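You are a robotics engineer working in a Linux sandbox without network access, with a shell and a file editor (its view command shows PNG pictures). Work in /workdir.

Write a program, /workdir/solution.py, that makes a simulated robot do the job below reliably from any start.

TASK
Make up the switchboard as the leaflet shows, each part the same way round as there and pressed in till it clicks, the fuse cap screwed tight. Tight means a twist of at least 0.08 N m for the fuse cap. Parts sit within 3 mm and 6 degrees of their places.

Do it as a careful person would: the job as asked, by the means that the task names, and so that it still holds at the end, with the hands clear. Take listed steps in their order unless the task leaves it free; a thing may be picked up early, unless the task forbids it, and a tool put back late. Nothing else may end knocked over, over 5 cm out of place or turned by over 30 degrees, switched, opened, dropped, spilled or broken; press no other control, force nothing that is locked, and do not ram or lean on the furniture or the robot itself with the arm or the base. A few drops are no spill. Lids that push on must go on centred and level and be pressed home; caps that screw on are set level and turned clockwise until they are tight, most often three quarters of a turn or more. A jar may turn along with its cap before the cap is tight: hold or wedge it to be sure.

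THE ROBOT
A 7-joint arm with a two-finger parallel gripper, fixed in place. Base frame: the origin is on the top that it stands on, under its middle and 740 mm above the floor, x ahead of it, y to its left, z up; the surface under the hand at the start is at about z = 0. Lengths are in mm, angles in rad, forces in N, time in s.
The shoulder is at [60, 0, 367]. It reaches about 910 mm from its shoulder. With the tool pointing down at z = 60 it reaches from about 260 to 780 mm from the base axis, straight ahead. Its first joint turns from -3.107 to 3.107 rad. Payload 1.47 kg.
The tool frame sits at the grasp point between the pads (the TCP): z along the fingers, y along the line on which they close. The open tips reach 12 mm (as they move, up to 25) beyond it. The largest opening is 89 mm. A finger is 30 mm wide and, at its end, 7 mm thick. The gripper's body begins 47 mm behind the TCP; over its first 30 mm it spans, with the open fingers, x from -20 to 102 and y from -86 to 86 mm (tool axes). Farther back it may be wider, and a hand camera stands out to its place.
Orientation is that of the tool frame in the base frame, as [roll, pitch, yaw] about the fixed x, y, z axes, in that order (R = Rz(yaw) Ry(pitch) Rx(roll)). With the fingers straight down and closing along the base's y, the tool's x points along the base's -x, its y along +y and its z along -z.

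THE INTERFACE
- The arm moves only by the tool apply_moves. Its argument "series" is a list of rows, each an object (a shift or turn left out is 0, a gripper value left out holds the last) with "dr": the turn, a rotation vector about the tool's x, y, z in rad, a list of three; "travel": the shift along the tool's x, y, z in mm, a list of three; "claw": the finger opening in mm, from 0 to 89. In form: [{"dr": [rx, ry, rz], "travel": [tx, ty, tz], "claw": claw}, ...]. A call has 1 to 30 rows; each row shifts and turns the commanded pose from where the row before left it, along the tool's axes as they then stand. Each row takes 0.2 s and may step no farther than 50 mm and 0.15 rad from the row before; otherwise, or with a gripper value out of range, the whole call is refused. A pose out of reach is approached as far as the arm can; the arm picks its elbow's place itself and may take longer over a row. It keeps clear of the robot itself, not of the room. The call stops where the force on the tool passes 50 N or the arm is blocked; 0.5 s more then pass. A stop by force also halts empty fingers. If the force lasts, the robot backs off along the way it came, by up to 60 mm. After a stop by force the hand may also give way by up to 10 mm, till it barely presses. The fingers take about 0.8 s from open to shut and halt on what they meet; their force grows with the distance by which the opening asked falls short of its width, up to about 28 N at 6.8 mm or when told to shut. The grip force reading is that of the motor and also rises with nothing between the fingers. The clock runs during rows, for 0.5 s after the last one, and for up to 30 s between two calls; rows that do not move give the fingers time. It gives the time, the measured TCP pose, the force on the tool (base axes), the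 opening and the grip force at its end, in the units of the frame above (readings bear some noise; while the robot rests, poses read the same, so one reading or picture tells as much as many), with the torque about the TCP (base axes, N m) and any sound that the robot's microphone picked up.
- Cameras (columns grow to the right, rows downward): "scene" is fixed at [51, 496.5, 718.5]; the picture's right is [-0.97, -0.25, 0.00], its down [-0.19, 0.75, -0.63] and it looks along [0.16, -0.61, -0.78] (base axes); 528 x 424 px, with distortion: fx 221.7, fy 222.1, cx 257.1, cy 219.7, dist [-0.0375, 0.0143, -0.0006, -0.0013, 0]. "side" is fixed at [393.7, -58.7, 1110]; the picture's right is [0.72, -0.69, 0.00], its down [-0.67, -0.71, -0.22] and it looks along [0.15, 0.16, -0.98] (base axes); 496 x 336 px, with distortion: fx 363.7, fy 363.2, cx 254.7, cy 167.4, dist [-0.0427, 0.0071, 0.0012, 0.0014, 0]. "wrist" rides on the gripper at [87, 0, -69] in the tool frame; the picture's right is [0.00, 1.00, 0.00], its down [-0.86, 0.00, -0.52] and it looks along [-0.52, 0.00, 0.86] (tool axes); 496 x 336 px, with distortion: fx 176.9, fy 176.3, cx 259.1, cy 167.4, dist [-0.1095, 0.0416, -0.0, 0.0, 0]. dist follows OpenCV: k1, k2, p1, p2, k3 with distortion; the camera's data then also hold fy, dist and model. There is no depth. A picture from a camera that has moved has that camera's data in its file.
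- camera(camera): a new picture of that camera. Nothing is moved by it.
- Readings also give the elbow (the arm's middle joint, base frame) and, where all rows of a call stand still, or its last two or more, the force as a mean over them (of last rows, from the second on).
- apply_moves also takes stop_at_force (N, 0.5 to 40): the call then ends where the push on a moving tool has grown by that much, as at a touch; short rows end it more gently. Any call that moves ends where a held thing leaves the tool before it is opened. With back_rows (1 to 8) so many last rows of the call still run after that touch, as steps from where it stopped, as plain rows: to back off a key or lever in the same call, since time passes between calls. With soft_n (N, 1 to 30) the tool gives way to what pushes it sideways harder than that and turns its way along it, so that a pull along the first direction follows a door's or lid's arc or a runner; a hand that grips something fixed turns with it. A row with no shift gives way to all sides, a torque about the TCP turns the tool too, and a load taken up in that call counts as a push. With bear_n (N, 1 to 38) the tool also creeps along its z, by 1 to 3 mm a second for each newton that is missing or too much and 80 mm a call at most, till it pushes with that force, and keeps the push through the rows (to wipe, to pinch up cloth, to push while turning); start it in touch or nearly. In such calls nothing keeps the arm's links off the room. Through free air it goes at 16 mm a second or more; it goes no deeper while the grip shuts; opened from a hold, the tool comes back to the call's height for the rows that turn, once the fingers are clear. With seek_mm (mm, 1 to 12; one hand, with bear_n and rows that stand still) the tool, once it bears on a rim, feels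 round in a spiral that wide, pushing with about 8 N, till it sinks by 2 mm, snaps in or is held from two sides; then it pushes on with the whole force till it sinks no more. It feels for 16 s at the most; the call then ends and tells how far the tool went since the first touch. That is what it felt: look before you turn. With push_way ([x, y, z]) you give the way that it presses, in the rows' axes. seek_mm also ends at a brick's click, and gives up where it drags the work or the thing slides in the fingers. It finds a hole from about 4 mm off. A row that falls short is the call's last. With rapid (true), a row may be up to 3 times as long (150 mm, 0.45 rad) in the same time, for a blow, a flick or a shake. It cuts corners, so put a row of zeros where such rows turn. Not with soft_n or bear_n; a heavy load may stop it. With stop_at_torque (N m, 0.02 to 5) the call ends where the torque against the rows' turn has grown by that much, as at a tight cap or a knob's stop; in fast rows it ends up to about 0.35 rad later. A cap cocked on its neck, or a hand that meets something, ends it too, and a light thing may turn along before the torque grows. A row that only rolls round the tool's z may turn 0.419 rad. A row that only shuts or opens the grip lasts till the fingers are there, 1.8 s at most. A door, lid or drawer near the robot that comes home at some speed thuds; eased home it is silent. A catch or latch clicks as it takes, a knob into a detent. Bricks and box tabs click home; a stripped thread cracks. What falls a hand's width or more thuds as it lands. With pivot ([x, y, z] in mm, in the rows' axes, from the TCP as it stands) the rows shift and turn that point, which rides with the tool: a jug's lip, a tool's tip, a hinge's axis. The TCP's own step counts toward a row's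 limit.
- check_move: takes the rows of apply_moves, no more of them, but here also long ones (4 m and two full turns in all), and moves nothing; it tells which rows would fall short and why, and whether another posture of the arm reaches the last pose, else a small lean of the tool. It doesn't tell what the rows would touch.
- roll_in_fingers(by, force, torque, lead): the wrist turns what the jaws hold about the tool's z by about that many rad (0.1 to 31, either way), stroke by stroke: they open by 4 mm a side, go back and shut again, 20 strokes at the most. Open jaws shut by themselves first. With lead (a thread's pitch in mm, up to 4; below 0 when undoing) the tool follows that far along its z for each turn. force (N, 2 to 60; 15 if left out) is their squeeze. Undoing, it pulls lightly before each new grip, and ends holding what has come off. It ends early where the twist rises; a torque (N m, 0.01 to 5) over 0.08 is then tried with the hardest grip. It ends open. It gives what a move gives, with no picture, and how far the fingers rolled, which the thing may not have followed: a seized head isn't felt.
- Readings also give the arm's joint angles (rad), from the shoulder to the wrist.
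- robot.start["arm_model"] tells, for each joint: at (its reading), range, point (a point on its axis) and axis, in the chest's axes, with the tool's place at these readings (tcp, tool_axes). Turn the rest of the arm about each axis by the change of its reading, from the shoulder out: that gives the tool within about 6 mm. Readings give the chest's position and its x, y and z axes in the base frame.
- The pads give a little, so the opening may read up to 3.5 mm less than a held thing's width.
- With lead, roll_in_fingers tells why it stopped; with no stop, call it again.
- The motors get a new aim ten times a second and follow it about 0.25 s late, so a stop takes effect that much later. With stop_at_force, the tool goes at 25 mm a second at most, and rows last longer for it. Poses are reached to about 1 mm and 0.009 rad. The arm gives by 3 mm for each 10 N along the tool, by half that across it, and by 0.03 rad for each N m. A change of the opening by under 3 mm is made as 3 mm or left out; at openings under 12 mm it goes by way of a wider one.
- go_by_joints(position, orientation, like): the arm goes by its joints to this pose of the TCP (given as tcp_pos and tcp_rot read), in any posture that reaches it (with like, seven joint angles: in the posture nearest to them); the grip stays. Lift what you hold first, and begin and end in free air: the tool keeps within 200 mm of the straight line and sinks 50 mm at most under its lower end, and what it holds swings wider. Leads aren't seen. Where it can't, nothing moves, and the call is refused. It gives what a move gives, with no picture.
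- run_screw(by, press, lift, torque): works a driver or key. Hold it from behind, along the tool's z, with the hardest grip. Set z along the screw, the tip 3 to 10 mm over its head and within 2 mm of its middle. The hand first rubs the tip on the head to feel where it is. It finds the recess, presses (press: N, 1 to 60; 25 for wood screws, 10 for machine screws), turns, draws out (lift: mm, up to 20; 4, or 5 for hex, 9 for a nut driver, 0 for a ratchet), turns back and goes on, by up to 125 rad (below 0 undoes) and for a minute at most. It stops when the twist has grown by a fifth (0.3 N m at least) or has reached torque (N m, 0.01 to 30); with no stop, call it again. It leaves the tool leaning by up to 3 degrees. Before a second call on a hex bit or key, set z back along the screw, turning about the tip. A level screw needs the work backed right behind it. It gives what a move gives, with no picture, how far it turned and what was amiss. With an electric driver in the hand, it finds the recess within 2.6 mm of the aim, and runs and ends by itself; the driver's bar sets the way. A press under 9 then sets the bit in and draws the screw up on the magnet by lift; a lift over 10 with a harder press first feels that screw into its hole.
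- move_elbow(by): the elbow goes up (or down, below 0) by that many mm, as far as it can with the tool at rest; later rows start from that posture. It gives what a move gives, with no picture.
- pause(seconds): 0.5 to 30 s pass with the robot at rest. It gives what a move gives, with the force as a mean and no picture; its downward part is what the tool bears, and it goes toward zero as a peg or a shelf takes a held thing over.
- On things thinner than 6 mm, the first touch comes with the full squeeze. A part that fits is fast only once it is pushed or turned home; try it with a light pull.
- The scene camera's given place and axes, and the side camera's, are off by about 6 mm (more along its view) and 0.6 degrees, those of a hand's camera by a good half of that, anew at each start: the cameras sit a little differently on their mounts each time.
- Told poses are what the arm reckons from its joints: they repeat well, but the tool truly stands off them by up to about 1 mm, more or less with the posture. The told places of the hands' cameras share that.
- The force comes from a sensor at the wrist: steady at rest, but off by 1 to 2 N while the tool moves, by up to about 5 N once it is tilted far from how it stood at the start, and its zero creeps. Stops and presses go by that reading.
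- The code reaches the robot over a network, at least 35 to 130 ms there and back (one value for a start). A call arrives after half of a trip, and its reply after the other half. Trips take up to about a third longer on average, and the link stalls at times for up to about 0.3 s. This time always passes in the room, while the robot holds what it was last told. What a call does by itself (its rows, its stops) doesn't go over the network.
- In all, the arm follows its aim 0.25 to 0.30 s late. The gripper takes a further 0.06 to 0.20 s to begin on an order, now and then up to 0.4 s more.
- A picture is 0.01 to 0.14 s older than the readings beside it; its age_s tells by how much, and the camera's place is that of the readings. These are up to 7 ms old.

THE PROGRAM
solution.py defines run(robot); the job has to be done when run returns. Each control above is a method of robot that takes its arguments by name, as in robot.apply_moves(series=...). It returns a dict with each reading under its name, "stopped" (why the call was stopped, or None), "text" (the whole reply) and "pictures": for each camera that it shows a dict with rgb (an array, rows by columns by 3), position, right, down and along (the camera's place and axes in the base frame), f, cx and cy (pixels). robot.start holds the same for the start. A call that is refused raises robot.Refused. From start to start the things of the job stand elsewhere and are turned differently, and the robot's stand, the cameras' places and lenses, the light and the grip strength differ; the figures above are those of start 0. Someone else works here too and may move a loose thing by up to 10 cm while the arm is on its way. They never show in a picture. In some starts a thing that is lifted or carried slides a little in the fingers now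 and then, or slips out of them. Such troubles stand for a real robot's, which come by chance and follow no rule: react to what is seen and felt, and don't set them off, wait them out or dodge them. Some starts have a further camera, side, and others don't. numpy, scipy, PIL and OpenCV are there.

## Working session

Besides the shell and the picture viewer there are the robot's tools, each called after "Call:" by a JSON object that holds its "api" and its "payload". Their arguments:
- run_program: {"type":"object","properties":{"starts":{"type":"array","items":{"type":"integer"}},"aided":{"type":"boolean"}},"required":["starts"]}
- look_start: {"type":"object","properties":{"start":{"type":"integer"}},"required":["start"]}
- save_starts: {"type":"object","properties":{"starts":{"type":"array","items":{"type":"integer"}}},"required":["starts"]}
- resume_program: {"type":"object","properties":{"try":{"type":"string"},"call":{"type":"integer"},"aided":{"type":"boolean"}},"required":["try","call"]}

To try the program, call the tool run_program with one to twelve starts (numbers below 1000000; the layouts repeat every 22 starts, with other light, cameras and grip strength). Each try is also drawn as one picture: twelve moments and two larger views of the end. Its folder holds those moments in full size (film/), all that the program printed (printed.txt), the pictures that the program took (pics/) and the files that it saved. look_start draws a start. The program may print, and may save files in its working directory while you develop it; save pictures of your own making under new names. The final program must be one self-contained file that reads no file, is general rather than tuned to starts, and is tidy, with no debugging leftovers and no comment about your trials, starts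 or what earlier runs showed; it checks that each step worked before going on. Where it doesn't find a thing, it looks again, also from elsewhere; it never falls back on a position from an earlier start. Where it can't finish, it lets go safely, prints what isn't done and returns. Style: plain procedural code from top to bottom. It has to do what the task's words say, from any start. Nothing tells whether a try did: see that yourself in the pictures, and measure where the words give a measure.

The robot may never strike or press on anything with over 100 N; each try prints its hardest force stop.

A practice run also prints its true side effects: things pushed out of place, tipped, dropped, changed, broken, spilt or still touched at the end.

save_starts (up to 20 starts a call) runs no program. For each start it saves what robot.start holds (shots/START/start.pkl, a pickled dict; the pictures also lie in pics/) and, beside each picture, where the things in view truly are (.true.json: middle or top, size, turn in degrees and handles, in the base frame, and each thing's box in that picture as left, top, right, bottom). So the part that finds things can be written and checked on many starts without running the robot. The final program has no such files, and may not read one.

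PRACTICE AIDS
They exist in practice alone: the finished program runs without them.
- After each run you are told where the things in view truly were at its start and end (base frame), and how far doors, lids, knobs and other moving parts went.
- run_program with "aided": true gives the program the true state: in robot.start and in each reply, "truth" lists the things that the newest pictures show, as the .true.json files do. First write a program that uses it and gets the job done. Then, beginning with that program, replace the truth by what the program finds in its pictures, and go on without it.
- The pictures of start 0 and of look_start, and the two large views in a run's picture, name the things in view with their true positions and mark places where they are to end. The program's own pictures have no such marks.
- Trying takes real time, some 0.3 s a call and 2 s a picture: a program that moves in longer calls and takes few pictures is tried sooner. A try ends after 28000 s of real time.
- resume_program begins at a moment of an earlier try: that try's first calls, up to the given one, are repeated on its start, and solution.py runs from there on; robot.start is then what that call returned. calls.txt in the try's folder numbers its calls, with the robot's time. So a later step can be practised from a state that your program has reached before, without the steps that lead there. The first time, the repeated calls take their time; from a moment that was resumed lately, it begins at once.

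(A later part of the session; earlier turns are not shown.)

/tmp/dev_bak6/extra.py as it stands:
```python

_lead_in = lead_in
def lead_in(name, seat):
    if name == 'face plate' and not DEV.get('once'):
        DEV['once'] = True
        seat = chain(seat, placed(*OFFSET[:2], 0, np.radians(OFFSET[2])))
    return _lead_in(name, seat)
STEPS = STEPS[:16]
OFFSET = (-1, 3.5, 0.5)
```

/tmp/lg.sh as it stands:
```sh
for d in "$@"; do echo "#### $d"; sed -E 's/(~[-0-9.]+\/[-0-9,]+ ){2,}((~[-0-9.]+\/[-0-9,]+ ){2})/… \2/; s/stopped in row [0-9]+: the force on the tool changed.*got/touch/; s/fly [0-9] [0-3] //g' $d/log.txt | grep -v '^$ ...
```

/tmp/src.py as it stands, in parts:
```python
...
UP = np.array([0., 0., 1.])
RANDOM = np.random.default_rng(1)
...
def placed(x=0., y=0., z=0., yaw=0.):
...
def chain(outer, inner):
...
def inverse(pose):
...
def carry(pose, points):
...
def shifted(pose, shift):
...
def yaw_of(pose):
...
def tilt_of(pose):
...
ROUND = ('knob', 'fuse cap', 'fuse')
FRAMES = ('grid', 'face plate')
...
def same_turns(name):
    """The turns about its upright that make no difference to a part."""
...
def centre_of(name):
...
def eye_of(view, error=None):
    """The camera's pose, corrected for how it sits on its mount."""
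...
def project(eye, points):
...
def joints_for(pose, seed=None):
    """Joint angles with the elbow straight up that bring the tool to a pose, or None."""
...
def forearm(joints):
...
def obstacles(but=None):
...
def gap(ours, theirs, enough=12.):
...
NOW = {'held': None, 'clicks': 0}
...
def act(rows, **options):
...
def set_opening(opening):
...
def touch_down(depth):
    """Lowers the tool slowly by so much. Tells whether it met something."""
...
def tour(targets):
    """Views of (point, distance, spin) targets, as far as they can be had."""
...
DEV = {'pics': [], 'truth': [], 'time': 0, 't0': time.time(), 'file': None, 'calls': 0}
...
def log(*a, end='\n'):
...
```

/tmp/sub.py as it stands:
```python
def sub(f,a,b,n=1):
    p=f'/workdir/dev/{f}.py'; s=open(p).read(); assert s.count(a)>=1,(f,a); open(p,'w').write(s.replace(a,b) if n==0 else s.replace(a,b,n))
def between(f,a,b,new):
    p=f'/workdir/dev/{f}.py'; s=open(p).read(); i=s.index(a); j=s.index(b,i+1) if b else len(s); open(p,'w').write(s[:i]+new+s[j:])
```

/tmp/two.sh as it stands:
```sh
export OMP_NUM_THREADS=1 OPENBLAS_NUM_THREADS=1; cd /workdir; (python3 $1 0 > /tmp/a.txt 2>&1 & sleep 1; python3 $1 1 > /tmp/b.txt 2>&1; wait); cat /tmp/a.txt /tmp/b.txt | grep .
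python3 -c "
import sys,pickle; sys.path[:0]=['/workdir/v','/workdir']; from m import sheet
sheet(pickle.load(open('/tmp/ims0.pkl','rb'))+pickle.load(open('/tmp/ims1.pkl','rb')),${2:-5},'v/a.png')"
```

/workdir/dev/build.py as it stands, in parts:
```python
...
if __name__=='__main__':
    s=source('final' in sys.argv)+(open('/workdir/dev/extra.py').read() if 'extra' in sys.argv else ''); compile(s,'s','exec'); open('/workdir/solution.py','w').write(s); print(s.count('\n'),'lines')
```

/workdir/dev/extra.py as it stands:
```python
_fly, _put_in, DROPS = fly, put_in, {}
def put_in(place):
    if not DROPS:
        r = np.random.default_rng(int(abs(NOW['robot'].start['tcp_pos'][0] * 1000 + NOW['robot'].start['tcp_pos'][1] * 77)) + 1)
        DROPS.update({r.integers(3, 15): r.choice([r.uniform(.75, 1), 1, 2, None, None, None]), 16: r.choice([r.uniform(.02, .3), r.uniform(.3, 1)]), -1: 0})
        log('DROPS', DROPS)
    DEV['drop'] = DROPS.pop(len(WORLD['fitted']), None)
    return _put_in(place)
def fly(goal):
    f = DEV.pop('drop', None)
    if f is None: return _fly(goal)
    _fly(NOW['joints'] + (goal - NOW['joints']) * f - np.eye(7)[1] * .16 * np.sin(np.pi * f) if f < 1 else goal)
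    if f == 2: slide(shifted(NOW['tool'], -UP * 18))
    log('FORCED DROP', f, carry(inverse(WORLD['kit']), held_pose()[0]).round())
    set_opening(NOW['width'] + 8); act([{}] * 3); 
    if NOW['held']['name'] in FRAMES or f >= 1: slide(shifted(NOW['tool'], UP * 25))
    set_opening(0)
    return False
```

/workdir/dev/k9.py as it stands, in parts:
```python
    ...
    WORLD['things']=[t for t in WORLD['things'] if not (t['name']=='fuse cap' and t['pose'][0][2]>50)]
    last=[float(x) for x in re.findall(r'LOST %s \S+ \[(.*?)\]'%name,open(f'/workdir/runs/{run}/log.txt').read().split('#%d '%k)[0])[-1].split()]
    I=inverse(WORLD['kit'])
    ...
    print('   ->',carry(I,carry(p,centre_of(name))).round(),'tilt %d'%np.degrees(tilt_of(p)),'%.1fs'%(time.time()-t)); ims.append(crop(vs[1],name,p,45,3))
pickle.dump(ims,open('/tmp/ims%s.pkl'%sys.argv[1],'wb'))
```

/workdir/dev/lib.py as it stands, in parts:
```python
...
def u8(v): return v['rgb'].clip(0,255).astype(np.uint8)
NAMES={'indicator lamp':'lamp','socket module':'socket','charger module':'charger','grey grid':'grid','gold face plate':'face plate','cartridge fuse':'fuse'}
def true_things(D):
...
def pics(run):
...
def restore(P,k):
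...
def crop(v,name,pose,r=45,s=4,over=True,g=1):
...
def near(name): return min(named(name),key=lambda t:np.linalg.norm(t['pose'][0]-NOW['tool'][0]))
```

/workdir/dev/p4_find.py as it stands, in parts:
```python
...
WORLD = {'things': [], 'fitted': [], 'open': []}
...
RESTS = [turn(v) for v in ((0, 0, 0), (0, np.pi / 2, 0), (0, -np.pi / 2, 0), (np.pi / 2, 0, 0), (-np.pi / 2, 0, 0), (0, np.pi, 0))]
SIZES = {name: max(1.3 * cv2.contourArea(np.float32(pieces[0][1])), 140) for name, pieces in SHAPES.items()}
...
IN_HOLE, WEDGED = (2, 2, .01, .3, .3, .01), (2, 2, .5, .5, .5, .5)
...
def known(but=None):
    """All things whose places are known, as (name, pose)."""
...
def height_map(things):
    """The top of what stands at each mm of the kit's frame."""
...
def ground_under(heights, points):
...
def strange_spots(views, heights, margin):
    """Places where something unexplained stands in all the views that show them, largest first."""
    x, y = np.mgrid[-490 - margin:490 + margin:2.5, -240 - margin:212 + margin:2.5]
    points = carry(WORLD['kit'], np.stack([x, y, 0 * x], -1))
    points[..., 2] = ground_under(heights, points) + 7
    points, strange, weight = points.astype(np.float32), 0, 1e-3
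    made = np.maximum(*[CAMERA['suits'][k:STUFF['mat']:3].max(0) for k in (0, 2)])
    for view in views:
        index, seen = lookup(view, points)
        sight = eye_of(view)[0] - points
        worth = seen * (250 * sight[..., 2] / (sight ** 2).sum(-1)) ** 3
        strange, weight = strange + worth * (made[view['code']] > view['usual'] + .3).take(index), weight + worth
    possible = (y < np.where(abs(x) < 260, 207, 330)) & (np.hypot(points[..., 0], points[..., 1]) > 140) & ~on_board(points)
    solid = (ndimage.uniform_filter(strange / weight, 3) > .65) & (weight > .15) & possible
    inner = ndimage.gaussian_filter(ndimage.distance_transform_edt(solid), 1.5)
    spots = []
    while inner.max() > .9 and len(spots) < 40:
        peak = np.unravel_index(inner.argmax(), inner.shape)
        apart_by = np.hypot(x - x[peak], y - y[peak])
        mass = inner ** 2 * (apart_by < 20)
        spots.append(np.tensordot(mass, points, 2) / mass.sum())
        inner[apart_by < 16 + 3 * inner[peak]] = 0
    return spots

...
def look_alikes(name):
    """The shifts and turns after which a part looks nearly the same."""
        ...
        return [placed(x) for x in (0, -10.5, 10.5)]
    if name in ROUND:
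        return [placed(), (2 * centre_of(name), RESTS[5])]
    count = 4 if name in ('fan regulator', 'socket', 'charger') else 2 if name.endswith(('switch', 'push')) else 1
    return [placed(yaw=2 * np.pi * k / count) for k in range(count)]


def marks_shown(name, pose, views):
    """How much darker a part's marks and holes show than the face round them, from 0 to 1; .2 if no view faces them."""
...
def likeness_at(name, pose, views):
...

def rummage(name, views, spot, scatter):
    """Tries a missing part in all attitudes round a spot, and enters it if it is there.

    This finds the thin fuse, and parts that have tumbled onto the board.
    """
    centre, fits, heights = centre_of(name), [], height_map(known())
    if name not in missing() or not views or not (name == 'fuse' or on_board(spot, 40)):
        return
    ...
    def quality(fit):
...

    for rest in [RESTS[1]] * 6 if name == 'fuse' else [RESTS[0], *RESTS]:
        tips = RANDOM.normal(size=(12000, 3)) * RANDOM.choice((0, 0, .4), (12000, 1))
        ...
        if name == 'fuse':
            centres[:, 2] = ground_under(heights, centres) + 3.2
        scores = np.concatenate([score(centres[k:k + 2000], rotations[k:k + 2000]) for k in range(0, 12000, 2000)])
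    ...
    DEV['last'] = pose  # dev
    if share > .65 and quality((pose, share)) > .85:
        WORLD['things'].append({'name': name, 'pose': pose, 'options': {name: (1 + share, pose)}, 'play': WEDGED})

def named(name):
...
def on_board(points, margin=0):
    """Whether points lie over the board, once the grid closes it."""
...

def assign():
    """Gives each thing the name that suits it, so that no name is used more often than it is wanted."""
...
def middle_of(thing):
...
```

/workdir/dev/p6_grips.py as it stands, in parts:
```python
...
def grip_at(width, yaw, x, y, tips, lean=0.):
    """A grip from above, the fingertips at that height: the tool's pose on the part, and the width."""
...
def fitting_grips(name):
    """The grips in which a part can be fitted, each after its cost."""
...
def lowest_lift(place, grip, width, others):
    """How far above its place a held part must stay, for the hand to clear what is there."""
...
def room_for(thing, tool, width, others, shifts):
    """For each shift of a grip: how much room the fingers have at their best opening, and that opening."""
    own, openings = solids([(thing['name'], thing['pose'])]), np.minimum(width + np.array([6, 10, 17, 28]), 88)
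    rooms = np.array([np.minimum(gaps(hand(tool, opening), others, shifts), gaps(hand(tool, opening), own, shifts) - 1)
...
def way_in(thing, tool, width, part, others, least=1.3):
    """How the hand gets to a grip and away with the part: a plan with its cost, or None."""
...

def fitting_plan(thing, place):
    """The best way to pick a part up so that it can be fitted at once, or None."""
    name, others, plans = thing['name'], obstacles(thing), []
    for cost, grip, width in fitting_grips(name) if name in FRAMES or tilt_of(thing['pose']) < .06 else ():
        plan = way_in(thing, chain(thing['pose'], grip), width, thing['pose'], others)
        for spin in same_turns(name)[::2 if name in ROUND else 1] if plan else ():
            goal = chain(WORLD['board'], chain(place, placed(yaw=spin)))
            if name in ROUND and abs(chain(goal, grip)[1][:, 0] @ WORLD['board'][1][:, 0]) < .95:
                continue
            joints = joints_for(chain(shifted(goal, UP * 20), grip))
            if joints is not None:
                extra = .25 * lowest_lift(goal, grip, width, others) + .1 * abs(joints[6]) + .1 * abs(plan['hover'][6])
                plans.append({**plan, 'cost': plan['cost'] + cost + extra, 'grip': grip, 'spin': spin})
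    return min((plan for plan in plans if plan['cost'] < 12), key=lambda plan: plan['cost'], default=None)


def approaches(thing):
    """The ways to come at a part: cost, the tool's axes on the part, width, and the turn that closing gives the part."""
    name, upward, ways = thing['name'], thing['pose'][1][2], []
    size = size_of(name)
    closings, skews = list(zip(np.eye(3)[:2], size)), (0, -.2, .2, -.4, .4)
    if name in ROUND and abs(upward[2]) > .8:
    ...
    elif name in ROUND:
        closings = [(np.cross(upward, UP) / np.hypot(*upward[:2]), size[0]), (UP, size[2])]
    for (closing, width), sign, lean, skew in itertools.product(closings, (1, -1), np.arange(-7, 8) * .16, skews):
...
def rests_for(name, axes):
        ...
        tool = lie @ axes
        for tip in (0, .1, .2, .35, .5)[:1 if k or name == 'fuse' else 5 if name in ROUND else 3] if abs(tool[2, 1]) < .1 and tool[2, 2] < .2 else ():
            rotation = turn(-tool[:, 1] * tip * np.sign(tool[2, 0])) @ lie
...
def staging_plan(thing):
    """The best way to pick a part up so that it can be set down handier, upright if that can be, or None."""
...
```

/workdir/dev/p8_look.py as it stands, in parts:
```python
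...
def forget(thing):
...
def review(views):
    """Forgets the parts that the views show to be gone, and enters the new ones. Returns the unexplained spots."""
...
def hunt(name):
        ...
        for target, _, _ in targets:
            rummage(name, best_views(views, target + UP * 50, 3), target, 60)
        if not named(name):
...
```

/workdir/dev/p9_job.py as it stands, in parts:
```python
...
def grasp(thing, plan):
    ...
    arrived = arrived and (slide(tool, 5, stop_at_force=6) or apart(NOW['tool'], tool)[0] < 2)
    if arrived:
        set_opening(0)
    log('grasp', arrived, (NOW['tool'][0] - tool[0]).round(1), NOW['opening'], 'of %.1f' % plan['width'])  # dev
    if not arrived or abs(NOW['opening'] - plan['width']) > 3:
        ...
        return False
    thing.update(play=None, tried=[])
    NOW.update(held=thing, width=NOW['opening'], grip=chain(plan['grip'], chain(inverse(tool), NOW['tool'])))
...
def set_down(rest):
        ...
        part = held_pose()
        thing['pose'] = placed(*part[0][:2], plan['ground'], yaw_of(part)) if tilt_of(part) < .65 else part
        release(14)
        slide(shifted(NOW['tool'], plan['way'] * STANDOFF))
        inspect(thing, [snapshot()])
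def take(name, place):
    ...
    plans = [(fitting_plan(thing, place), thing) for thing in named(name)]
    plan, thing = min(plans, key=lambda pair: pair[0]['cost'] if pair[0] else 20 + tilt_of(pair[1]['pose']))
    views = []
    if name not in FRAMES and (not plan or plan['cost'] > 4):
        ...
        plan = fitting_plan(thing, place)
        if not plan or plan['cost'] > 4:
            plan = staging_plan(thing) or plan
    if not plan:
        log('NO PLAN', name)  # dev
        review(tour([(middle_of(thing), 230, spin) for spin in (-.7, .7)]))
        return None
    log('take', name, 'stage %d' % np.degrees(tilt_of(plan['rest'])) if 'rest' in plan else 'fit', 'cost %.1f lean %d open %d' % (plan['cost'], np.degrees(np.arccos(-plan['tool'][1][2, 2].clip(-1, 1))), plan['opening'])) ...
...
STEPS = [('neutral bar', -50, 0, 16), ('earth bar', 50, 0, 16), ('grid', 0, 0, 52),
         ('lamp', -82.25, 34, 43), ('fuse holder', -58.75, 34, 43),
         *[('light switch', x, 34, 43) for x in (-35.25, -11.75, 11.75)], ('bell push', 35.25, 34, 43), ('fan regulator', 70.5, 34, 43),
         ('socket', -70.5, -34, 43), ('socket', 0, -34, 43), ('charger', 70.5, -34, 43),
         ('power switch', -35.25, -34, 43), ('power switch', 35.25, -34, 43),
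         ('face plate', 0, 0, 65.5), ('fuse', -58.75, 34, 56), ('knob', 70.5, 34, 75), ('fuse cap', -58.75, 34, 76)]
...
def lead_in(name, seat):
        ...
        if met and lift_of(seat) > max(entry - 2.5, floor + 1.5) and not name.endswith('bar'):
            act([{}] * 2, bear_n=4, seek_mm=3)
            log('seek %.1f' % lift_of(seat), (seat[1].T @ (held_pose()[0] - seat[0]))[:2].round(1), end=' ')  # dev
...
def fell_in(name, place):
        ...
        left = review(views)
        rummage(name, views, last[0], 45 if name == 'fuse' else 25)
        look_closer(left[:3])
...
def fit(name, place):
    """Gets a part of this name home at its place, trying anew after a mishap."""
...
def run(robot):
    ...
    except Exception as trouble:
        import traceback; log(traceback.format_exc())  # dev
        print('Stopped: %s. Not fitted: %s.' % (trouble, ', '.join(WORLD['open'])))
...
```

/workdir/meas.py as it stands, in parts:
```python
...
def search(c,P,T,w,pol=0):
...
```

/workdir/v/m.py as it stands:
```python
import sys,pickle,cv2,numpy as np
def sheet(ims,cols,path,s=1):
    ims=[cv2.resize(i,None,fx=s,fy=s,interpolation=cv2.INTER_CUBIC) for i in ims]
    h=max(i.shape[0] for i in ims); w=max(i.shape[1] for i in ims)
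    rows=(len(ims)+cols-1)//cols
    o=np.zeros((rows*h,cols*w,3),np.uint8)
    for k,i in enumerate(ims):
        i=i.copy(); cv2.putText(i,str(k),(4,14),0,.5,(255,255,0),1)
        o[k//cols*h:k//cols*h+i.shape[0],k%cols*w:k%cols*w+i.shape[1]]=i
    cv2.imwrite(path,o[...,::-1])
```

```bash
cd /workdir; export OMP_NUM_THREADS=1 OPENBLAS_NUM_THREADS=1; python3 - <<'E'
exec(open('/tmp/sub.py').read())
sub('p6_grips',"""    if name in ROUND:
        return [(0, *grip_at(width, yaw, 0, 0, 25 if name == 'fuse' else 4)) for yaw in np.arange(12) * np.pi / 6]
""","""    if name in ROUND:
        slanted = [(1, *grip_at(width, yaw, 15 * np.cos(lean) - 1.2, 0, 31 - 2 / np.tan(lean) - 15 * np.sin(lean), lean))
                   for yaw in ends for lean in (.65, .8, .95, 1.1) if name == 'fuse']
        return [(0, *grip_at(width, yaw, 0, 0, 25 if name == 'fuse' else 4)) for yaw in np.arange(12) * np.pi / 6] + slanted
""")
between('p6_grips',"def fitting_plan(","def approaches(",'''def fitting_plan(thing, place):
    """The best way to pick a part up so that it can be fitted at once, or None."""
    name, others, plans = thing['name'], obstacles(thing), []
    poses = [thing['pose']] if name in FRAMES or tilt_of(thing['pose']) < .06 else []
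    if name == 'fuse':
        ends = [chain(thing['pose'], end) for end in look_alikes(name)]
        poses = [chain(pose, placed(yaw=np.arctan2(pose[1][2, 1], pose[1][2, 0]))) for pose in ends]
    for pose, (cost, grip, width) in itertools.product(poses, fitting_grips(name)):
        plan = way_in(thing, chain(pose, grip), width, pose, others, .3 if name == 'fuse' else 1.3)
        for spin in same_turns(name)[::2 if name in ROUND else 1] if plan else ():
            goal = chain(WORLD['board'], chain(place, placed(yaw=spin)))
            if name in ROUND and not cost and abs(chain(goal, grip)[1][:, 0] @ WORLD['board'][1][:, 0]) < .95:
                continue
            joints = joints_for(chain(shifted(goal, UP * 20), grip))
            if joints is not None and gap(forearm(joints), others, 25) > 20:
                extra = .25 * lowest_lift(goal, grip, width, others) + .1 * abs(joints[6]) + .1 * abs(plan['hover'][6])
                plans.append({**plan, 'cost': plan['cost'] + cost + extra, 'grip': grip, 'spin': spin})
    return min((plan for plan in plans if plan['cost'] < 12), key=lambda plan: plan['cost'], default=None)


''')
sub('p6_grips',"np.minimum(width + np.array([6, 10, 17, 28]), 88)","np.minimum(width + np.array([6, 10, 17, 28]), min(3 * width + 6, 88))")
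sub('p6_grips',"closings = [(np.cross(upward, UP) / np.hypot(*upward[:2]), size[0]), (UP, size[2])]","closings = [(np.cross(upward, UP) / np.hypot(*upward[:2]), size[0]), (UP, size[2])][:1 if name == 'fuse' else 2]")
sub('p6_grips',"[:1 if k or name == 'fuse' else 5 if name in ROUND else 3]","[:1 if k else 0 if name == 'fuse' else 5 if name in ROUND else 3]")
sub('p9_job',"""    if arrived:
        set_opening(0)
""","""    if arrived and thing['name'] == 'fuse' and abs(thing['pose'][1][2, 2]) < .6:
        touch_down(5)
    if arrived:
        set_opening(0)
""")
sub('p9_job',"""    plan, thing = min(plans, key=lambda pair: pair[0]['cost'] if pair[0] else 20 + tilt_of(pair[1]['pose']))
""","""    plan, thing = min(plans, key=lambda pair: (not on_board(middle_of(pair[1])), pair[0]['cost'] if pair[0] else 20 + tilt_of(pair[1]['pose'])))
""")
sub('p9_job',"""        if not plan or plan['cost'] > 4:
            plan = staging_plan""","""        if not plan or plan['cost'] > 4 and name != 'fuse':
            plan = staging_plan""")
sub('p9_job',"""        review(tour([(middle_of(thing), 230, spin) for spin in (-.7, .7)]))
""","""        if thing.get('play') == WEDGED:
            forget(thing)
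        review(tour([(middle_of(thing), 230, spin) for spin in (-.7, .7)]))
""")
sub('p9_job',"act([{}] * 2, bear_n=4, seek_mm=3)","act([{}] * 2, bear_n=4, seek_mm=3, push_way=list(-UP @ NOW['tool'][1]))")
sub('p9_job',"""        thing['pose'] = placed(*part[0][:2], plan['ground'], yaw_of(part)) if tilt_of(part) < .65 else part
""","""        thing['pose'] = placed(*part[0][:2], plan['ground'], yaw_of(part)) if tilt_of(part) < .65 else part
        thing['play'] = WEDGED if thing['name'] == 'fuse' else None
""")
sub('p9_job',"thing.update(play=None, tried=[])","thing['tried'] = []")
sub('p4_find',"for rest in [RESTS[1]] * 6 if name == 'fuse' else [RESTS[0], *RESTS]:","for rest in [RESTS[0], *([RESTS[1]] * 6 if name == 'fuse' else RESTS)]:")
sub('p4_find',"centres[:, 2] = ground_under(heights, centres) + 3.2","centres[:, 2] = ground_under(heights, centres) + 3 + 13 * abs(rotations[:, 2, 2]) * RANDOM.integers(2, size=12000)")
sub('p4_find',"    if share > .65 and quality((pose, share)) > .85:\n","""    middle = carry(pose, centre)
    plain = on_board(middle) or likeness_at(name, pose, views) > SIZES[name] * (1.2 - .8 * abs(pose[1][2, 2])) and in_play(middle)
    if plain and share > .65 and quality((pose, share)) > .8:
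""")
sub('p4_find',"    possible = (y < np.where(abs(x) < 260, 207, 330)) & (np.hypot(points[..., 0], points[..., 1]) > 140) & ~on_board(points)\n","")
sub('p4_find',"& (weight > .15) & possible","& (weight > .15) & in_play(points) & ~on_board(points)")
sub('p4_find',"def assign(",'''def in_play(points):
    """Whether a part could lie at these points: neither behind the leaflet nor in the robot's stand."""
    x, y, _ = np.moveaxis(carry(inverse(WORLD['kit']), points), -1, 0)
    return (y < np.where(abs(x) < 260, 207, 330)) & (np.hypot(points[..., 0], points[..., 1]) > 140)


def assign(''')
E
cat > dev/k11.py <<'E'
from lib import *
import re
ims=[]
for s in (45,47,49,50,52,53,57,58,62,65)[int(sys.argv[1])::2]:
    run='025_start%d'%s; L=open(f'/workdir/runs/{run}/log.txt').read(); i=L.index('LOST fuse 0'); k=int(re.search(r'#(\d+)',L[i:]).group(1))
    last=[float(x) for x in re.search(r'\[(.*?)\]',L[i:]).group(1).split()]
    P=pics(run); vs=[restore(P,j) for j in (k,k+1,k+2)]; restore(P,k); I=inverse(WORLD['kit'])
    print(s,[(carry(I,t['centre']).round().tolist(),t['tilt']) for t in P[k+1]['truth'] if t['name']=='cartridge fuse'],end=' ')
    rummage('fuse',vs,carry(WORLD['kit'],last),45)
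    for th in named('fuse'):
        t=time.time(); pl=fitting_plan(th,placed(*STEPS[16][1:])); pl=pl or staging_plan(th)
        print('    ',pl and 'cost %.1f stage %s lean %d open %d'%(pl['cost'],'rest' in pl,np.degrees(np.arccos(-pl['tool'][1][2,2])),pl['opening']),'%.1fs'%(time.time()-t))
    ims.append(crop(vs[1],'fuse',DEV['last'],40,3))
pickle.dump(ims,open('/tmp/ims%s.pkl'%sys.argv[1],'wb'))
E
bash /tmp/two.sh dev/k11.py 5
```

```text
45 [([-71.0, 11.0, 78.0], 95)] rummage share 0.75 like 0.12 marks 0.20 [-68.  14.  76.] t84
     None 2.9s
49 [([-30.0, 168.0, 15.0], 90)] rummage share 0.93 like 3.15 marks 0.20 [-30. 170.  14.] t89
     cost 5.8 stage False lean 26 open 24 0.2s
52 [([-11.0, 122.0, 15.0], 90)] rummage share 0.91 like 3.09 marks 0.20 [-11. 123.  15.] t86
     None 2.4s
57 [([-19.0, 154.0, 22.0], 120)] rummage share 0.88 like 1.92 marks 0.20 [-22. 153.  19.] t139
     cost 3.4 stage False lean 2 open 23 0.6s
62 [] rummage share 0.81 like 0.12 marks 0.20 [  2. 149.  40.] t8
47 [([-85.0, 110.0, 15.0], 90)] rummage share 0.90 like 2.84 marks 0.20 [-86. 110.  15.] t89
     cost 3.9 stage False lean 51 open 23 0.6s
50 [([-14.0, 114.0, 15.0], 90)] rummage share 0.91 like 3.29 marks 0.20 [-15. 113.  15.] t87
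     cost 5.6 stage False lean 37 open 12 0.3s
53 [([-69.0, 68.0, 77.0], 90)] rummage share 0.71 like 0.23 marks 0.20 [-57.  59.  81.] t168
     cost -0.3 stage False lean 11 open 23 0.5s
58 [([-45.0, 214.0, 3.0], 90)] rummage share 0.00 like 0.00 marks 0.20 [  1. -79.  26.] t85
65 [] rummage share 0.83 like 0.52 marks 0.20 [-13.  96.  26.] t2
     None 9.6s
```

```bash
cd /workdir; export OMP_NUM_THREADS=1 OPENBLAS_NUM_THREADS=1; python3 - <<'E'
exec(open('/tmp/sub.py').read())
between('p4_find',"    def quality(fit):","    for rest in [RESTS[0], *(",'''    def quality(fit):
        middle, match = carry(fit[0], centre), likeness_at(name, fit[0], views) / SIZES[name]
        standing = name == 'fuse' and abs(fit[0][1][2, 2]) > .9
        plain = not standing if on_board(middle) else in_play(middle) and (standing or match > 1.2)
        return plain * (fit[1] + .4 * marks_shown(name, fit[0], views) + min(.3 * match, 2 * match, .2))

''')
between('p4_find',"    middle = carry(pose, centre)\n    plain","        WORLD['things'].append({'name': name, 'pose': pose, 'options': {name: (1 + share","    if share > .65 and quality((pose, share)) > .8:\n")
E
bash /tmp/two.sh dev/k11.py 5; grep '^== 16' runs/025_start50/log.txt; T=$(grep '^== 16' runs/025_start50/log.txt | sed 's/.*t=//; s/ .*//'); grep -n -B2 -A1 " ${T%.*}\." runs/025_start50/calls.txt | cut -c1-120; head -3 runs/025_start50/calls.txt | cut -c1-200
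```

```text
45 [([-71.0, 11.0, 78.0], 95)] rummage share 0.75 like 0.12 marks 0.20 [-68.  14.  76.] t84
     None 3.2s
49 [([-30.0, 168.0, 15.0], 90)] rummage share 0.93 like 3.15 marks 0.20 [-30. 170.  14.] t89
     cost 5.8 stage False lean 26 open 24 0.2s
52 [([-11.0, 122.0, 15.0], 90)] rummage share 0.91 like 3.09 marks 0.20 [-11. 123.  15.] t86
     None 2.4s
57 [([-19.0, 154.0, 22.0], 120)] rummage share 0.88 like 1.92 marks 0.20 [-22. 153.  19.] t139
     cost 3.4 stage False lean 2 open 23 0.7s
62 [] rummage share 0.81 like 0.12 marks 0.20 [  2. 149.  40.] t8
     cost -0.3 stage False lean 8 open 23 0.5s
47 [([-85.0, 110.0, 15.0], 90)] rummage share 0.90 like 2.84 marks 0.20 [-86. 110.  15.] t89
     cost 3.9 stage False lean 51 open 23 0.5s
50 [([-14.0, 114.0, 15.0], 90)] rummage share 0.91 like 3.29 marks 0.20 [-15. 113.  15.] t87
     cost 5.6 stage False lean 37 open 12 0.3s
53 [([-69.0, 68.0, 77.0], 90)] rummage share 0.75 like -0.09 marks 0.20 [-69.  67.  79.] t86
58 [([-45.0, 214.0, 3.0], 90)] rummage share 0.00 like 0.00 marks 0.20 [-116.   32.   26.] t2
65 [] rummage share 0.83 like 0.52 marks 0.20 [-13.  96.  26.] t2
     None 10.5s
== 16 fuse t=779.0 real 1661
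602-602 777.0 s apply_moves
603-603 778.2 s apply_moves
604:604 779.0 s apply_moves
605:605 779.0 s camera
606-606 781.0 s go_by_joints
1 3.6 s go_by_joints
2 4.3 s apply_moves
3 4.4 s camera
```

```bash
cd /workdir; echo /workdir/runs/025_start50/step16.pkl > dev/resume.txt; python3 - <<'E'
s=open('/workdir/dev/extra.py').read()
s=s.replace("        log('DROPS', DROPS)","        if NOW['robot'].start['time'] > 1: DROPS.clear(); DROPS.update(eval(open('/workdir/dev/drop.txt').read()))\n        log('DROPS', DROPS)")
open('/workdir/dev/extra.py','w').write(s)
E
echo '{16: .727, -1: 0}' > dev/drop.txt; python3 dev/build.py extra
```

```text
1894 lines
```

Call:
{"api": "resume_program", "payload": {"try": "025_start50", "call": 605, "aided": true}}

```text
start 50: the program ran to its end; ended at 1471 s after 505 calls; force stops 0; side effects: none; picture: runs/026_start50/film.png
truly, at the start (base frame, mm): neutral bar middle [547.0, -13.0, 21.0], turned 170.0 degrees; earth bar middle [646.0, -93.0, 21.0], turned 147.0 degrees; grey grid middle [407.0, 146.0, 26.0], turned -45.0 degrees; indicator lamp middle [310.0, 71.0, 29.0], turned -45.0 degrees; fuse holder middle [674.0, -30.0, 30.0], turned 35.0 degrees; light switch middle [385.0, -4.0, 30.0], turned -45.0 degrees; light switch middle [272.0, 108.0, 30.0], turned -45.0 degrees; light switch middle [655.0, -275.0, 30.0], turned -45.0 degrees; bell push middle [693.0, -313.0, 30.0], turned -45.0 degrees; fan regulator middle [382.0, -236.0, 20.0], turned 156.0 degrees; socket module middle [311.0, -25.0, 28.0], turned 129.0 degrees; socket module middle [547.0, -414.0, 16.0], turned 111.0 degrees; charger module middle [505.0, -331.0, 22.0], turned 6.0 degrees; power switch middle [347.0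, 33.0, 30.0], turned -45.0 degrees; power switch middle [730.0, -350.0, 30.0], turned -45.0 degrees; gold face plate middle [768.0, -215.0, 28.0], turned -45.0 degrees
truly, at the end (base frame, mm): neutral bar middle [463.0, -89.0, 25.0], turned 135.0 degrees; earth bar middle [534.0, -160.0, 25.0], turned 135.0 degrees; grey grid middle [499.0, -125.0, 59.0], turned -45.0 degrees; indicator lamp middle [465.0, -42.0, 61.0], turned -45.0 degrees; fuse holder middle [481.0, -59.0, 61.0], turned 135.0 degrees; light switch middle [515.0, -92.0, 61.0], turned -45.0 degrees; light switch middle [531.0, -109.0, 61.0], turned -45.0 degrees; light switch middle [498.0, -75.0, 61.0], turned -45.0 degrees; bell push middle [548.0, -125.0, 61.0], turned -45.0 degrees; fan regulator middle [573.0, -150.0, 63.0], turned -45.0 degrees; socket module middle [475.0, -149.0, 59.0], turned -45.0 degrees; socket module middle [425.0, -99.0, 59.0], turned -45.0 degrees; charger module middle [524.0, -199.0, 59.0], turned -45.0 degrees; power switch middle [450.0, -123.0, 61.0], turned -45.0 degrees; power switch middle [500.0, -173.0, 62.0], turned -46.0 degrees; gold face plate middle [499.0, -125.0, 69.0], turned -45.0 degrees
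Stopped: the fuse did not go home. Not fitted: fuse, knob, fuse cap.
fitted 16
```

```bash
cd /workdir; d=$(ls -d runs/* | tail -1); echo $d; W=260 bash /tmp/lg.sh $d | sed -E 's/(#[0-9]+ )(#[0-9]+ )+/\1…/g; s/true cartridge fuse/T/' | head -50
```

```text
runs/026_start50
#### runs/026_start50
#0 
== 16 fuse t=779.8 real 1123
take fuse fit cost -0.3 lean 0 open 23
#1 inspect fuse {'fuse': 1.87}
    moved 0.3 0.2° t0 T e[-0.7 -1. ] yaw 0 tilt 0 foot 12
grasp True [ 0.6  0.3 -0.4] 6.4 of 6.0
DROPS {16: 0.727, -1: 0}
FORCED DROP 0.727 [-15.  85. 154.]
[heard: thud] LOST fuse 0.0 [-15.  85. 154.]
missed fuse
#2 …rummage share 0.89 like 0.28 marks 0.20 [-4. 83. 26.] t76
hunt fuse
#5 …rummage share 0.74 like 0.46 marks 0.20 [-46.  31.  82.] t74
take fuse fit cost 3.4 lean 37 open 24
#14 inspect fuse {'fuse': 1.65}
    moved 1.9 1.6° t74 true fuse holder e[ 9.9 -2.6] yaw 161 tilt 0 foot 43
grasp True [-0.1  0.3 -4.8] 0.0 of 6.0
take fuse fit cost 3.4 lean 37 open 23
#15 inspect fuse {'fuse': 1.72}
    moved 1.8 1.9° t74 true fuse holder e[ 9.  -4.3] yaw 162 tilt 0 foot 43
grasp True [-0.1  0.1 -4. ] 0.0 of 6.0
#16 …inspect fuse {'fuse': 1.71}
    moved 1.1 0.3° t73 true fuse holder e[ 9.8 -3.6] yaw 162 tilt 0 foot 43
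take fuse fit cost 5.2 lean 10 open 24
#18 inspect fuse {'fuse': 1.72}
    moved 0.5 1.3° t73 true fuse holder e[ 9.6 -3.2] yaw 163 tilt 0 foot 43
grasp True [-0.3 -0.4 -5.7] 0.0 of 6.0
#19 …inspect fuse {'fuse': 1.76}
    moved 0.2 0.4° t73 true fuse holder e[ 9.6 -3.2] yaw 163 tilt 0 foot 43
take fuse fit cost 5.4 lean 10 open 24
#21 inspect fuse {'fuse': 1.73}
    moved 0.5 1.3° t74 true fuse holder e[ 9.2 -3. ] yaw 164 tilt 0 foot 43
grasp True [ 0.1  0.6 -5.2] 0.0 of 6.0
#22 …inspect fuse {}
missed fuse
#24 …rummage share 0.77 like 1.28 marks 0.20 [-2. 83. 28.] t86
#27 …inspect fuse {'fuse': 1.71}
    moved 1.2 0.6° t85 T e[-0.1 -1.2] yaw 177 tilt 90 foot 23
NO PLAN fuse
#29 …hunt fuse
#31 …rummage share 0.83 like -0.01 marks 0.20 [-48.  34.  77.] t99
#40 …inspect fuse {'fuse': 1.78}
    moved 1.2 2.9° t99 true fuse holder e[ 8.8 -0.9] yaw 105 tilt 0 foot 43
NO PLAN fuse
#42 …hunt fuse
#44 …rummage share 0.87 like 0.22 marks 0.20 [-22. -86.  38.] t23
#53 …inspect fuse {'fuse': 1.54}
    moved 2.9 0.9° t23
NO PLAN fuse
```

```bash
cd /workdir; python3 - <<'E'
exec(open('/tmp/sub.py').read())
sub('p4_find',"def rummage(name, views, spot, scatter):","def rummage(name, views, spot, likely):")
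sub('p4_find',"    This finds the thin fuse, and parts that have tumbled onto the board.\n","    This finds the thin fuse; where the part is likely to be, it also finds one that has tumbled onto the board.\n")
sub('p4_find',"not (name == 'fuse' or on_board(spot, 40)):","not (name == 'fuse' or likely and on_board(spot, 40)):")
sub('p4_find',"    centre, fits, heights = centre_of(name), [], height_map(known())\n","    centre, fits, heights, scatter = centre_of(name), [], height_map(known()), 55 if name == 'fuse' else 25\n")
sub('p4_find',"""abs(fit[0][1][2, 2]) > .9
        plain = not standing if on_board(middle) else in_play(middle) and (standing or match > 1.2)
""","""abs(fit[0][1][2, 2]) > .97
        plain = in_play(middle) and (match > 1.2 or likely and on_board(middle) != standing)
""")
sub('p8_look',"target, 60)","target, False)")
sub('p9_job',"45 if name == 'fuse' else 25)","True)")
s=open('/workdir/dev/extra.py').read()
s=s.replace("    _fly(NOW['joints'] + (goal","    if type(f) == tuple: _fly(joints_for((carry(WORLD['kit'], f), NOW['tool'][1]))); f = .5\n    else: _fly(NOW['joints'] + (goal")
open('/workdir/dev/extra.py','w').write(s)
E
echo '{16: (-110, 135, 85), -1: 0}' > dev/drop.txt; python3 dev/build.py extra
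cat > /tmp/last.sh <<'E'
cd /workdir; d=$(ls -d runs/* | tail -1); W=${W:-260} bash /tmp/lg.sh $d | sed -E 's/(#[0-9]+ )(#[0-9]+ )+/\1…/g; s/true cartridge fuse/T/' | awk '/FORCED/{p=1} p' | head -${1:-30}
E
```

```text
1895 lines
```

Call:
{"api": "resume_program", "payload": {"try": "025_start50", "call": 605, "aided": true}}

```text
start 50: the program ran to its end; ended at 1042 s after 156 calls; force stops 0; side effects: none; picture: runs/027_start50/film.png
truly, at the start (base frame, mm): neutral bar middle [547.0, -13.0, 21.0], turned 170.0 degrees; earth bar middle [646.0, -93.0, 21.0], turned 147.0 degrees; grey grid middle [407.0, 146.0, 26.0], turned -45.0 degrees; indicator lamp middle [310.0, 71.0, 29.0], turned -45.0 degrees; fuse holder middle [674.0, -30.0, 30.0], turned 35.0 degrees; light switch middle [385.0, -4.0, 30.0], turned -45.0 degrees; light switch middle [272.0, 108.0, 30.0], turned -45.0 degrees; light switch middle [655.0, -275.0, 30.0], turned -45.0 degrees; bell push middle [693.0, -313.0, 30.0], turned -45.0 degrees; fan regulator middle [382.0, -236.0, 20.0], turned 156.0 degrees; socket module middle [311.0, -25.0, 28.0], turned 129.0 degrees; socket module middle [547.0, -414.0, 16.0], turned 111.0 degrees; charger module middle [505.0, -331.0, 22.0], turned 6.0 degrees; power switch middle [347.0, 33.0, 30.0], turned -45.0 degrees; power switch middle [730.0, -350.0, 30.0], turned -45.0 degrees; gold face plate middle [768.0, -215.0, 28.0], turned -45.0 degrees
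truly, at the end (base frame, mm): grey grid middle [498.0, -124.0, 59.0], turned -45.0 degrees; indicator lamp middle [464.0, -41.0, 61.0], turned -45.0 degrees; fuse holder middle [481.0, -58.0, 61.0], turned 135.0 degrees; light switch middle [514.0, -91.0, 61.0], turned -45.0 degrees; light switch middle [531.0, -108.0, 61.0], turned -45.0 degrees; light switch middle [498.0, -75.0, 61.0], turned -45.0 degrees; bell push middle [547.0, -125.0, 61.0], turned -45.0 degrees; fan regulator middle [572.0, -150.0, 63.0], turned -45.0 degrees; socket module middle [474.0, -148.0, 59.0], turned -45.0 degrees; socket module middle [424.0, -98.0, 59.0], turned -45.0 degrees; charger module middle [524.0, -198.0, 59.0], turned -45.0 degrees; power switch middle [450.0, -123.0, 61.0], turned -45.0 degrees; power switch middle [499.0, -173.0, 62.0], turned -45.0 degrees; gold face plate middle [498.0, -124.0, 69.0], turned -45.0 degrees; fuse cap middle [481.0, -58.0, 85.0], turned -115.0 degrees; silver knob middle [572.0, -150.0, 83.0], turned -103.0 degrees
fitted 19
```

```bash
bash /tmp/last.sh 36
```

```text
FORCED DROP 0.5 [-110.  134.   36.]
LOST fuse 0.0 [-111.  134.   36.]
missed fuse
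#2 …rummage share 0.91 like 0.79 marks 0.20 [-111.  135.   27.] t1
take fuse fit cost -0.3 lean 1 open 23
#5 inspect fuse {'fuse': 1.91}
    moved 0.7 1.4° t0 T e[-0.9 -2.3] yaw -74 tilt 0 foot 12
grasp True [-0.1 -0.5  0.4] 6.4 of 6.0
#6 grip 0.59 0.62  [-0.4  0.7  0.2] [0. 0. 0.] board 0.68 [1.2 0.9] -0.08 floor -1.5 probe 21.3 True seek -1.0 [ 0.4 -0.5] … ~0.4/-2,0,4 ~0.4/-1,-0,6 no click
#7      T e[-0.4 -0.2] yaw 51 tilt 0 foot 56
== 17 knob t=845.3 real 72
#8 …inspect knob {'knob': 1.75}
    moved 0.7 6.0° t0
take knob stage 0 cost 1.8 lean 27 open 57
#10 inspect knob {'knob': 1.68}
    moved 0.5 6.5° t0 true silver knob e[-0.4 -0.4] yaw 64 tilt 0 foot 12
grasp True [-0.3 -0.   0.2] 30.0 of 29.6
#11 grip 0.65 0.67  [-0.8  0.6  0. ] [ 0. -1. -0.] set down [ 0.2 -0.4  0.2] touch
#12 inspect knob {'knob': 1.75}
    moved 2.3 5.8° t0 true silver knob e[-1.8  0.4] yaw 57 tilt 0 foot 0
take knob fit cost -0.3 lean 0 open 57
#13 inspect knob {'knob': 1.69}
    moved 1.2 0.6° t0
grasp True [-0.4 -0.2 -0.3] 30.0 of 29.6
#14 grip 0.46 0.62  [-1.4  1.1  2. ] [-1.  3. -1.] board 0.86 [0.4 1.3] -0.15 floor -1.5 probe 1.9 False thumb 0.9 … ~3.5/-6,2,17 ~2.5/-7,2,19 click
thumb lift -0.5
#15      true silver knob e[-1.3 -0.5] yaw 58 tilt 0 foot 76
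== 18 fuse cap t=921.2 real 169
#16 …inspect fuse cap {'fuse cap': 1.68}
    moved 0.4 1.2° t0 true fuse cap e[-0.8 -0.3] yaw 72 tilt 0 foot 0
take fuse cap stage 0 cost 1.8 lean 27 open 28
#18 inspect fuse cap {'fuse cap': 1.67}
    moved 0.1 4.8° t0 true fuse cap e[-0.9 -0.3] yaw 68 tilt 0 foot 0
grasp True [-0.1  0.   0.8] 18.9 of 18.8
#19 grip 0.70 0.78  [-1.5  0.5  1.1] [ 0. -2.  0.] set down [ 0.  -0.6  0.6] touch
#20 inspect fuse cap {'fuse cap': 1.69}
```

```bash
cd /workdir; sed -i "s/carry(WORLD\['kit'\], f), NOW\['tool'\]\[1\])/carry(WORLD['kit'], f), NOW['tool'][1] @ turn((0, .4, 0)))/" dev/extra.py; cat >> dev/extra.py <<'E'
_fit = fit
def fit(name, place):
    if NOW['robot'].start['time'] > 1 and name == DROPS.get('stop'): raise RuntimeError('test over')
    _fit(name, place)
E
echo '{16: (-110, 135, 90), -1: 0, "stop": "knob"}' > dev/drop.txt; python3 dev/build.py extra
```

```text
1899 lines
```

Call:
{"api": "resume_program", "payload": {"try": "025_start50", "call": 605, "aided": true}}

```text
start 50: the program ran to its end; ended at 841 s after 46 calls; force stops 0; side effects: none; picture: runs/028_start50/film.png
truly, at the start (base frame, mm): neutral bar middle [547.0, -13.0, 21.0], turned 170.0 degrees; earth bar middle [646.0, -93.0, 21.0], turned 147.0 degrees; grey grid middle [407.0, 146.0, 26.0], turned -45.0 degrees; indicator lamp middle [310.0, 71.0, 29.0], turned -45.0 degrees; fuse holder middle [674.0, -30.0, 30.0], turned 35.0 degrees; light switch middle [385.0, -4.0, 30.0], turned -45.0 degrees; light switch middle [272.0, 108.0, 30.0], turned -45.0 degrees; light switch middle [655.0, -275.0, 30.0], turned -45.0 degrees; bell push middle [693.0, -313.0, 30.0], turned -45.0 degrees; fan regulator middle [382.0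, -236.0, 20.0], turned 156.0 degrees; socket module middle [311.0, -25.0, 28.0], turned 129.0 degrees; socket module middle [547.0, -414.0, 16.0], turned 111.0 degrees; charger module middle [505.0, -331.0, 22.0], turned 6.0 degrees; power switch middle [347.0, 33.0, 30.0], turned -45.0 degrees; power switch middle [730.0, -350.0, 30.0], turned -45.0 degrees; gold face plate middle [768.0, -215.0, 28.0], turned -45.0 degrees
truly, at the end (base frame, mm): grey grid middle [499.0, -125.0, 59.0], turned -45.0 degrees; indicator lamp middle [465.0, -42.0, 61.0], turned -45.0 degrees; fuse holder middle [481.0, -59.0, 61.0], turned 135.0 degrees; light switch middle [515.0, -92.0, 61.0], turned -45.0 degrees; light switch middle [531.0, -109.0, 61.0], turned -45.0 degrees; light switch middle [498.0, -75.0, 61.0], turned -45.0 degrees; bell push middle [548.0, -125.0, 61.0], turned -45.0 degrees; fan regulator middle [573.0, -150.0, 63.0], turned -45.0 degrees; socket module middle [475.0, -149.0, 59.0], turned -45.0 degrees; socket module middle [425.0, -99.0, 59.0], turned -45.0 degrees; charger module middle [525.0, -199.0, 59.0], turned -45.0 degrees; power switch middle [450.0, -123.0, 61.0], turned -45.0 degrees; power switch middle [500.0, -173.0, 62.0], turned -46.0 degrees; gold face plate middle [499.0, -125.0, 69.0], turned -45.0 degrees; fuse cap middle [644.0, -463.0, 9.0], turned -110.0 degrees; silver knob middle [220.0, 50.0, 20.0], turned -45.0 degrees
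Stopped: test over. Not fitted: knob, fuse cap.
fitted 17
```

```bash
bash /tmp/last.sh 26
```

```text
FORCED DROP 0.5 [-94. 144.  44.]
LOST fuse 0.0 [-94. 144.  44.]
missed fuse
#2 …rummage share 0.94 like 0.78 marks 0.20 [-103.  139.   27.] t0
take fuse fit cost -0.3 lean 0 open 23
#5 inspect fuse {'fuse': 1.87}
    moved 0.6 0.8° t0 T e[-0.6 -1.8] yaw 180 tilt 0 foot 12
grasp True [-0.6  0.3 -0.3] 6.4 of 6.0
#6 grip 0.63 0.64  [-1.  -0.3 -0. ] [-0.  0. -0.] board 0.68 [1.  0.8] -0.11 floor -1.0 probe 21.0 True seek -0.6 [0.1 0.3] no click
#7      T e[-1.3 -0.8] yaw 67 tilt 0 foot 56
== 17 knob t=839.8 real 72
Traceback (most recent call last):
  File "solution.py", line 1825, in run
    fit(name, placed(*spot))
    ~~~^^^^^^^^^^^^^^^^^^^^^
  File "solution.py", line 1898, in fit
    if NOW['robot'].start['time'] > 1 and name == DROPS.get('stop'): raise RuntimeError('test over')
                                                                     ^^^^^^^^^^^^^^^^^^^^^^^^^^^^^^^
RuntimeError: test over
END t=841 real 74
```

```bash
cd /workdir; sed -i "s/turn((0, .4, 0))/turn((0, f[3], 0))/; s/carry(WORLD\['kit'\], f)/carry(WORLD['kit'], f[:3])/" dev/extra.py; sed -i "s/log(traceback.format_exc())/isinstance(trouble, RuntimeError) or log(traceback.format_exc())/" dev/p9_job.py
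echo '{16: (-110, 130, 130, .9), -1: 0, "stop": "knob"}' > dev/drop.txt; python3 dev/build.py extra
```

```text
1899 lines
```

Call:
{"api": "resume_program", "payload": {"try": "025_start50", "call": 605, "aided": true}}

```text
start 50: the program ran to its end; ended at 875 s after 65 calls; force stops 0; side effects: none; picture: runs/029_start50/film.png
truly, at the start (base frame, mm): neutral bar middle [547.0, -13.0, 21.0], turned 170.0 degrees; earth bar middle [646.0, -93.0, 21.0], turned 147.0 degrees; grey grid middle [407.0, 146.0, 26.0], turned -45.0 degrees; indicator lamp middle [310.0, 71.0, 29.0], turned -45.0 degrees; fuse holder middle [674.0, -30.0, 30.0], turned 35.0 degrees; light switch middle [385.0, -4.0, 30.0], turned -45.0 degrees; light switch middle [272.0, 108.0, 30.0], turned -45.0 degrees; light switch middle [655.0, -275.0, 30.0], turned -45.0 degrees; bell push middle [693.0, -313.0, 30.0], turned -45.0 degrees; fan regulator middle [382.0, -236.0, 20.0], turned 156.0 degrees; socket module middle [311.0, -25.0, 28.0], turned 129.0 degrees; socket module middle [547.0, -414.0, 16.0], turned 111.0 degrees; charger module middle [505.0, -331.0, 22.0], turned 6.0 degrees; power switch middle [347.0, 33.0, 30.0], turned -45.0 degrees; power switch middle [730.0, -350.0, 30.0], turned -45.0 degrees; gold face plate middle [768.0, -215.0, 28.0], turned -45.0 degrees
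truly, at the end (base frame, mm): grey grid middle [498.0, -125.0, 59.0], turned -45.0 degrees; indicator lamp middle [464.0, -42.0, 61.0], turned -45.0 degrees; fuse holder middle [480.0, -59.0, 61.0], turned 135.0 degrees; light switch middle [514.0, -92.0, 61.0], turned -45.0 degrees; light switch middle [531.0, -109.0, 61.0], turned -45.0 degrees; light switch middle [497.0, -76.0, 61.0], turned -44.0 degrees; bell push middle [547.0, -125.0, 61.0], turned -45.0 degrees; fan regulator middle [572.0, -150.0, 63.0], turned -45.0 degrees; socket module middle [474.0, -149.0, 59.0], turned -45.0 degrees; socket module middle [424.0, -99.0, 59.0], turned -45.0 degrees; charger module middle [524.0, -199.0, 59.0], turned -45.0 degrees; power switch middle [450.0, -124.0, 61.0], turned -45.0 degrees; power switch middle [499.0, -173.0, 62.0], turned -45.0 degrees; gold face plate middle [498.0, -125.0, 69.0], turned -45.0 degrees; fuse cap middle [644.0, -463.0, 9.0], turned -110.0 degrees; silver knob middle [220.0, 50.0, 20.0], turned -45.0 degrees
Stopped: test over. Not fitted: knob, fuse cap.
fitted 17
```

```bash
bash /tmp/last.sh 26
```

```text
FORCED DROP 0.5 [-77. 150.  98.]
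LOST fuse 0.0 [-77. 151.  98.]
missed fuse
#2 …rummage share 0.90 like 3.30 marks 0.20 [-79. 146.  15.] t88
#5 …inspect fuse {'fuse': 1.83}
    moved 0.4 0.4° t88 T e[-1. -1.] yaw -142 tilt 90 foot 11
take fuse fit cost 4.9 lean 45 open 23
#7 inspect fuse {'fuse': 1.84}
    moved 0.5 0.2° t88 T e[-0.7 -1. ] yaw -140 tilt 90 foot 11
grasp True [-0.3  0.2 -2.3] 6.4 of 6.0
#8 grip 0.54 0.59  [-1.5 -0.1  2.1] [-0.  4.  0.] board 0.00 [0.8 0.7] -0.09 floor 11.5 probe 22.7 True seek 11.5 [-0.9  0.9] no click
thumb -0.7 ~2.1/-2,0,4 ~1.9/-4,0,10 no click
thumb lift -1.1
#9      T e[-0.8 -0.3] yaw 133 tilt 0 foot 56
== 17 knob t=873.7 real 114
END t=875 real 116
```

```bash
cd /workdir; export OMP_NUM_THREADS=1 OPENBLAS_NUM_THREADS=1; cat > dev/k12.py <<'E'
from lib import *
import re
ims=[]
for run in ('025_start50','025_start45'):
    P=pics(run); L=open(f'/workdir/runs/{run}/log.txt').read()
    for name in ('charger','lamp','fuse holder','neutral bar'):
        k=int(re.findall(r'#(\d+) inspect %s '%name,L)[-1]); v=restore(P,k); t=near(name); p=t['pose']
        g=np.mgrid[-34:34:.2,-34:34:.2]; pts=carry(p,np.stack([g[1],-g[0],0*g[0]+(17 if 'bar' in name else 31)],-1))
        ims.append(cv2.remap(u8(v),np.float32(project(eye_of(v),pts)),None,cv2.INTER_CUBIC))
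sheet(ims,4,'v/a.png')
best=None
for run in ('025_start50','025_start45','025_start49'):
    P=pics(run)
    for k in range(12,len(P)):
        s=P[k]; lf=s['WORLD']['fixed'][3][1]; c=carry(lf,(0,-4,150)); e=np.array(s['pic']['position']); d=c-e; n=np.linalg.norm(d)
        sc=(d@s['pic']['along'])/n*(d@lf[1][:,1])/n/n*(d@s['pic']['along']/n>.8)
        if best is None or sc>best[0]: best=sc,run,k
print(best); P=pics(best[1]); v=restore(P,best[2]); lf=WORLD['fixed'][3][1]
g=np.mgrid[315:0:-.4,-215:215:.4]; pts=carry(lf,np.stack([g[1],0*g[0]-4,g[0]],-1))
im=cv2.remap(u8(v),np.float32(project(eye_of(v),pts)),None,cv2.INTER_CUBIC); cv2.imwrite('v/b.png',im[...,::-1])
E
python3 dev/k12.py; ls v/*leaf* v/*lf* 2>/dev/null; ls v | wc -l
```

```text
(np.float64(0.0031703131726882644), '025_start49', 89)
12
```

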